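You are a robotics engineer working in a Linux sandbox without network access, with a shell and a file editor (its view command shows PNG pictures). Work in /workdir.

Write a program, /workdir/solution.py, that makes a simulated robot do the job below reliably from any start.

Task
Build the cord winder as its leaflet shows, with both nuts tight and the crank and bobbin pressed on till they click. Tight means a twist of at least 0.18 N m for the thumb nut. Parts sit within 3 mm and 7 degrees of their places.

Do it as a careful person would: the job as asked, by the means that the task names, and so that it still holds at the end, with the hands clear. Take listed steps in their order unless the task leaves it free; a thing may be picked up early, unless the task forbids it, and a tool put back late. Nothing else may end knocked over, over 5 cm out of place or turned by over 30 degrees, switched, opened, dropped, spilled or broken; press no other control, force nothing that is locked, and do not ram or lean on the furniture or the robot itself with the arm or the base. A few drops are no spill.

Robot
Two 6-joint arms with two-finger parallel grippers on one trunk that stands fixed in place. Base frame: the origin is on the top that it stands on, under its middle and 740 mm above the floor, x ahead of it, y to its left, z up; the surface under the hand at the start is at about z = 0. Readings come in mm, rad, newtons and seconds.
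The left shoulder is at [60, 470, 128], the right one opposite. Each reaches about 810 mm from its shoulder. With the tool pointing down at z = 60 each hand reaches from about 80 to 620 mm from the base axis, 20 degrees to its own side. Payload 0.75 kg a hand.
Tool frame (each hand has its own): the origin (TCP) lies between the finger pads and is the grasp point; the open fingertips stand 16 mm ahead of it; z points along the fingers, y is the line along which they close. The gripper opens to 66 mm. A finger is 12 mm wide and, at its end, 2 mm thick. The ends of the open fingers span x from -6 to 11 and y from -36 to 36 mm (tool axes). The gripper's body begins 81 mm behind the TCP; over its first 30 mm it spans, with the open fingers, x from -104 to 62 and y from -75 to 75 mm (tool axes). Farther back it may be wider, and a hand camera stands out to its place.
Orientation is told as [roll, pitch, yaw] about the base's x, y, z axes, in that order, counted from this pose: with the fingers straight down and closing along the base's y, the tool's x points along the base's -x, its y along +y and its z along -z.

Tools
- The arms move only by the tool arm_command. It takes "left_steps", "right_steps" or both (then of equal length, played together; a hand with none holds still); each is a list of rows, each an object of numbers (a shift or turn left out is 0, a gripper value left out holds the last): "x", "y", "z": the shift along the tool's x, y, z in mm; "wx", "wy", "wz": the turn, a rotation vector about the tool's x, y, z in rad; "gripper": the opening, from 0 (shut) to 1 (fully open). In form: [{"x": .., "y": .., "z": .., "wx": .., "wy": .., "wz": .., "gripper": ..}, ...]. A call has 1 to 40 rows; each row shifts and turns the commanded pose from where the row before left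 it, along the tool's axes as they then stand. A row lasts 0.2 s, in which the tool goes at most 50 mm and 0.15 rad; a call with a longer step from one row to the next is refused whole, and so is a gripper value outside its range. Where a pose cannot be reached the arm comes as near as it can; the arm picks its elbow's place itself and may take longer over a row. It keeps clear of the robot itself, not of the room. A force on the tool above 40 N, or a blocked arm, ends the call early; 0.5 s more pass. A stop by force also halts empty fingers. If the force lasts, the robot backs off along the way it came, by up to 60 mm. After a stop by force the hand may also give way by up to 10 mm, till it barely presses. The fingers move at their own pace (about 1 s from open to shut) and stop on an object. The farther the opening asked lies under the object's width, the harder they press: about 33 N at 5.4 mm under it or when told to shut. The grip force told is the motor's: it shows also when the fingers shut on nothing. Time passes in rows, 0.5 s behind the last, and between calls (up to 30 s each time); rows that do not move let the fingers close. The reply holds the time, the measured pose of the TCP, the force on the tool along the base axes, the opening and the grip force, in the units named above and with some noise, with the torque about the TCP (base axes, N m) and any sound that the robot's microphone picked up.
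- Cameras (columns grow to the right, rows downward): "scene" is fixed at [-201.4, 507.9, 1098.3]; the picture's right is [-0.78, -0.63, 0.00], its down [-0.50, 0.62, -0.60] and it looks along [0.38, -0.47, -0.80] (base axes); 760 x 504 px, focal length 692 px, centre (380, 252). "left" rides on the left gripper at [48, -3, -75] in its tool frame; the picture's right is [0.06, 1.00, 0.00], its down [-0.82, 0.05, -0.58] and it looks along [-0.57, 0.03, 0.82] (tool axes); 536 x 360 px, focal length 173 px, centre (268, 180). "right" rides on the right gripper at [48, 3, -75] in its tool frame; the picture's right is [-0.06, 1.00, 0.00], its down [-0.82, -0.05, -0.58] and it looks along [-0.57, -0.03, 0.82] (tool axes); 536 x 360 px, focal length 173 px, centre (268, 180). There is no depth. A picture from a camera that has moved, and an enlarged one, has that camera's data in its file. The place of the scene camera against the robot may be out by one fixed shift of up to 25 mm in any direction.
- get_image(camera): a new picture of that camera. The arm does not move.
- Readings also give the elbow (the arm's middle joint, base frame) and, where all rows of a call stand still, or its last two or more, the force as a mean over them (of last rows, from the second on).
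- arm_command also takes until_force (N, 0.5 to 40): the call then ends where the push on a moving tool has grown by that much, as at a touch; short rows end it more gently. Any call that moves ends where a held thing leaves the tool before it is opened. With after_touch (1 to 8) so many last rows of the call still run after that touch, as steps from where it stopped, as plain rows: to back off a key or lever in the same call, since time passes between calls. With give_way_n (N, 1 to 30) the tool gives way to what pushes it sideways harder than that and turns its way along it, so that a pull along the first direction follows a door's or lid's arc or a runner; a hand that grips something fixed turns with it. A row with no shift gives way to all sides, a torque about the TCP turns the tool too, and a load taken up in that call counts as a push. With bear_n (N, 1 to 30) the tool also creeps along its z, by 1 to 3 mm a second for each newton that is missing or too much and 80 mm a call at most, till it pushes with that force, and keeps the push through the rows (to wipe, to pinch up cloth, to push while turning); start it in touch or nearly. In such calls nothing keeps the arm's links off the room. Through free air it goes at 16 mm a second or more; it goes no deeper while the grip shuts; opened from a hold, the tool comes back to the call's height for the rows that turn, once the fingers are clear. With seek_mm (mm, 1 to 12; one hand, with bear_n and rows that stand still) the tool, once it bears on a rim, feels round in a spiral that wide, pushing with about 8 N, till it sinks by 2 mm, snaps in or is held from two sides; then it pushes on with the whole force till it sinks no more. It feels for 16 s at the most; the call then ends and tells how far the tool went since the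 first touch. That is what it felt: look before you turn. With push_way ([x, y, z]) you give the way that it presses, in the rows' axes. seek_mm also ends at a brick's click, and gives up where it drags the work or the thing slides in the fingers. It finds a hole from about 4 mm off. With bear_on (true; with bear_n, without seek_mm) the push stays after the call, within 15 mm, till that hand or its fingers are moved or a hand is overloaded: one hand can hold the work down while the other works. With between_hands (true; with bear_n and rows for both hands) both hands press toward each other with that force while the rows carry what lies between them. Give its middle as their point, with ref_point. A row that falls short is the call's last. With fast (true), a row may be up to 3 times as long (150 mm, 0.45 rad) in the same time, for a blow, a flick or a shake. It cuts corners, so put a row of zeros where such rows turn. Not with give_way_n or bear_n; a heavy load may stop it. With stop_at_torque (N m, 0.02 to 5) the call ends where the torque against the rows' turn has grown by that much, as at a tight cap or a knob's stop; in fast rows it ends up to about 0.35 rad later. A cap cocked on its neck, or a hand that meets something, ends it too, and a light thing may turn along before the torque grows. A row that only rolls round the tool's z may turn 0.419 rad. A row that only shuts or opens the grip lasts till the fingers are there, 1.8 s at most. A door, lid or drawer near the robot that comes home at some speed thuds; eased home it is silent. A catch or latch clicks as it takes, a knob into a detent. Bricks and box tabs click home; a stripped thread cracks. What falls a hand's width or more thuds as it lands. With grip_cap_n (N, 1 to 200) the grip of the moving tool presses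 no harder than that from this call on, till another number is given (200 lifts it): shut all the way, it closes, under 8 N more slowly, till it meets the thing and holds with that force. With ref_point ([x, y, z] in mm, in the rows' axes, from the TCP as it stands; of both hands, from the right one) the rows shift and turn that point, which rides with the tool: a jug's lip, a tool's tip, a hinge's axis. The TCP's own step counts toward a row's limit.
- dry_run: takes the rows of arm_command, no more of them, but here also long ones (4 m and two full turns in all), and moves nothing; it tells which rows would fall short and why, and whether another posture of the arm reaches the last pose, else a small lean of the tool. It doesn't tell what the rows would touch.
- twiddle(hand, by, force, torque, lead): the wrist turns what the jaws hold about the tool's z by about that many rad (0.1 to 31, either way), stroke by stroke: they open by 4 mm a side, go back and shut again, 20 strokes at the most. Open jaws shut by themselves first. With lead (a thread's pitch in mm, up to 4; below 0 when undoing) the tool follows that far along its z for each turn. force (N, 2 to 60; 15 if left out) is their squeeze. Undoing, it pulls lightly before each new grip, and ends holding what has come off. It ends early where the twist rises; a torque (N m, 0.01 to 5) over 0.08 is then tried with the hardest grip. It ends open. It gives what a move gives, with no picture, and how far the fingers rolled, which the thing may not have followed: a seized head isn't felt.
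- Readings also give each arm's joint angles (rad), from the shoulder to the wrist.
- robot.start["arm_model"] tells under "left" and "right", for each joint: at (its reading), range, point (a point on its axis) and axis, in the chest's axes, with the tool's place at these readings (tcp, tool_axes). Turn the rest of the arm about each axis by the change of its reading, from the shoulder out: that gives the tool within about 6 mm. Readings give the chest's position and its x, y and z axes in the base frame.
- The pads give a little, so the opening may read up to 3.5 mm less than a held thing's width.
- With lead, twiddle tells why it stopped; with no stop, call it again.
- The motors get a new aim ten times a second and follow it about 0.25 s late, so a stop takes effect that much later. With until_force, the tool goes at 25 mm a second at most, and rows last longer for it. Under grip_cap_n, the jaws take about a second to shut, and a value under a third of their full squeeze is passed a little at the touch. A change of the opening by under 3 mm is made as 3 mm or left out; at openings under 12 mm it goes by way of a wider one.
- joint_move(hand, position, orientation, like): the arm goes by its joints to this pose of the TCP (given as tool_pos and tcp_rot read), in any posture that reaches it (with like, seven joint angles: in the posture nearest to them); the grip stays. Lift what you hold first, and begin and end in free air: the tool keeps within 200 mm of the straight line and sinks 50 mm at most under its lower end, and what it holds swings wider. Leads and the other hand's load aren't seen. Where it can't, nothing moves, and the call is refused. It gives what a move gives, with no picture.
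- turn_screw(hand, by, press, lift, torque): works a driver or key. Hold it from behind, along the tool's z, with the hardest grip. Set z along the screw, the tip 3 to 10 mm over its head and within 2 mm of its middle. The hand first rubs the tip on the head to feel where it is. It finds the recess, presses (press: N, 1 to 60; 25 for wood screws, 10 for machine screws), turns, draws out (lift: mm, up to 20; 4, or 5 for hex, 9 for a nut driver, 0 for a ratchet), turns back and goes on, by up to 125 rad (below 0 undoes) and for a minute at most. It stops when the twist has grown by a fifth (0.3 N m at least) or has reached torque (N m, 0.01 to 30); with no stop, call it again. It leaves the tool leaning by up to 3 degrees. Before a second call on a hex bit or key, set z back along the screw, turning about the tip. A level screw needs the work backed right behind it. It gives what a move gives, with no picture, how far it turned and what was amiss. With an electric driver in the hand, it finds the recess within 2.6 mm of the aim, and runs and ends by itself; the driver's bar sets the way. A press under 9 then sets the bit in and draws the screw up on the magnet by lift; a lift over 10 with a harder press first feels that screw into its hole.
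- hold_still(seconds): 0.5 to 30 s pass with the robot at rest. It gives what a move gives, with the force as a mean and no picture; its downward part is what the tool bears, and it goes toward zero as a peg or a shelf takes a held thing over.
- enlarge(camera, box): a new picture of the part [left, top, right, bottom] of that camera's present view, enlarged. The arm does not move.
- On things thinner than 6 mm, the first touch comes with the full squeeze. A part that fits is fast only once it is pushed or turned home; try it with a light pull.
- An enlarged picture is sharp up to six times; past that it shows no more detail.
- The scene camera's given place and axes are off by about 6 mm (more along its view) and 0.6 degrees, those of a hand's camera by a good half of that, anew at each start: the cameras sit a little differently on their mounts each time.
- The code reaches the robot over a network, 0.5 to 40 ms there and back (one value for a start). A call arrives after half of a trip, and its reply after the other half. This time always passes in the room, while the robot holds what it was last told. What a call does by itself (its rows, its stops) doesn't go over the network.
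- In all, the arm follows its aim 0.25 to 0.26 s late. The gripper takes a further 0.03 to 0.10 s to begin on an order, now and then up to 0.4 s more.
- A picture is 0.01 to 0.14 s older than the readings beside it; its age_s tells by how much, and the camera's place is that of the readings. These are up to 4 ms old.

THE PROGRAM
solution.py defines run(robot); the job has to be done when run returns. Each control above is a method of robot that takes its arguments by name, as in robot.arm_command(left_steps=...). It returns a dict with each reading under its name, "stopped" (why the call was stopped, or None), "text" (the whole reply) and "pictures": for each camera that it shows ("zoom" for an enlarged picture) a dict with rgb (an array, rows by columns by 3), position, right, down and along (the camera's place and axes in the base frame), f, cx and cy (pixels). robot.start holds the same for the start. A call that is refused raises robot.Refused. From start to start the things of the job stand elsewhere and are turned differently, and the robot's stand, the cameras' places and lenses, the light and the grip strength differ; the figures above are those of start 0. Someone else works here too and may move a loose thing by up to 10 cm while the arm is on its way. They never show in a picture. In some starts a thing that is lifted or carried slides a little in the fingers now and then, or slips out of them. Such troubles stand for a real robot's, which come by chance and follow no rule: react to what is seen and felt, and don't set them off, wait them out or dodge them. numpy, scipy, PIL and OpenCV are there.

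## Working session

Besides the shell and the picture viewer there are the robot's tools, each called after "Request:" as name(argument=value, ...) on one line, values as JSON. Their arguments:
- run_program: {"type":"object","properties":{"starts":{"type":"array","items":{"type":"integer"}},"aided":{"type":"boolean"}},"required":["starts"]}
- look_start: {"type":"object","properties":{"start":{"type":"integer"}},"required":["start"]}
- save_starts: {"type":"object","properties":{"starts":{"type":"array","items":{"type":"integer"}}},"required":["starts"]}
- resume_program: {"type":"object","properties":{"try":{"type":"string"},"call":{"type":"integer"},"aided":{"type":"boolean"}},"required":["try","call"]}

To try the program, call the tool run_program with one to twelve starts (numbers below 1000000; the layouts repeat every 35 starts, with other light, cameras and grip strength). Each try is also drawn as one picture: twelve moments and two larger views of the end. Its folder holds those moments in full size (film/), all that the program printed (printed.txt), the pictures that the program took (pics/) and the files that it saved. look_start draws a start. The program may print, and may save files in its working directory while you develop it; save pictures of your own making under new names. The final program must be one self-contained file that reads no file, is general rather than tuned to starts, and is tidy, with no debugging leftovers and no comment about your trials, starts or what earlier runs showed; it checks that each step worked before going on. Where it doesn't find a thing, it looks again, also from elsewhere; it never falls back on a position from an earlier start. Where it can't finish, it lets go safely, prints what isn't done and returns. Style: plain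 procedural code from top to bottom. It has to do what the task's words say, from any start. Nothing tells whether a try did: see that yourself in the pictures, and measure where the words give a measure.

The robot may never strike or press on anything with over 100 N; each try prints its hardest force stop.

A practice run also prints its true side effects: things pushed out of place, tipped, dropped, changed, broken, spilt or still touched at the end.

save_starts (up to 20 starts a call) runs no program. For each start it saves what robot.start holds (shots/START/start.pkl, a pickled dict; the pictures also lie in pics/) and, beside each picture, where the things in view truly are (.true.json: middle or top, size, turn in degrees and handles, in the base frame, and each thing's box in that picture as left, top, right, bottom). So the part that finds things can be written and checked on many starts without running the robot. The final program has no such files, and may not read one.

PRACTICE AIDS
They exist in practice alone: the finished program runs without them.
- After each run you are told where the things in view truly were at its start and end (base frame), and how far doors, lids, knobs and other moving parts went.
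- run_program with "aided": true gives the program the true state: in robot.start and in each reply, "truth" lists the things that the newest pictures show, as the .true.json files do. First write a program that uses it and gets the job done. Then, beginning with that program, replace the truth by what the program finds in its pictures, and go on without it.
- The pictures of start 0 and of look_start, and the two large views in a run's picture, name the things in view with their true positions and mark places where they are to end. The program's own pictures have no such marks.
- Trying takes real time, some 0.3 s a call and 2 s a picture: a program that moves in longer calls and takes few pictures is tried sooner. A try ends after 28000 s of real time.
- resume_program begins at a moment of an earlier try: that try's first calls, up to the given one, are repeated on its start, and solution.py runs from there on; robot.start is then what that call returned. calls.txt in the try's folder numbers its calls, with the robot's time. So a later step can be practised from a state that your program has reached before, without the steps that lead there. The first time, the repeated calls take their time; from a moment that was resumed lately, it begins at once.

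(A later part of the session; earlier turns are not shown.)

View /workdir/runs/056_start85/film.png

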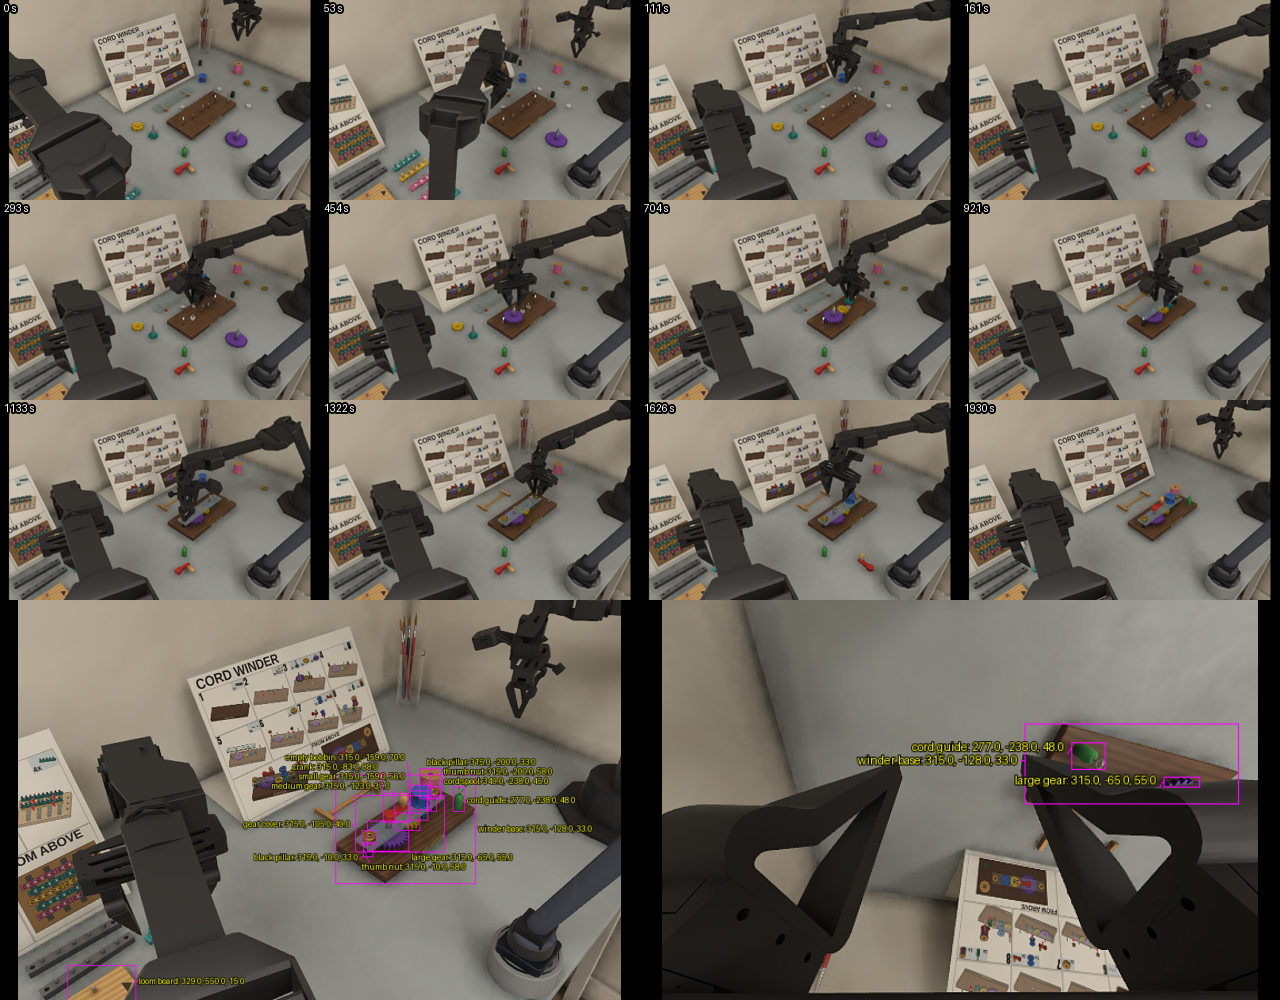

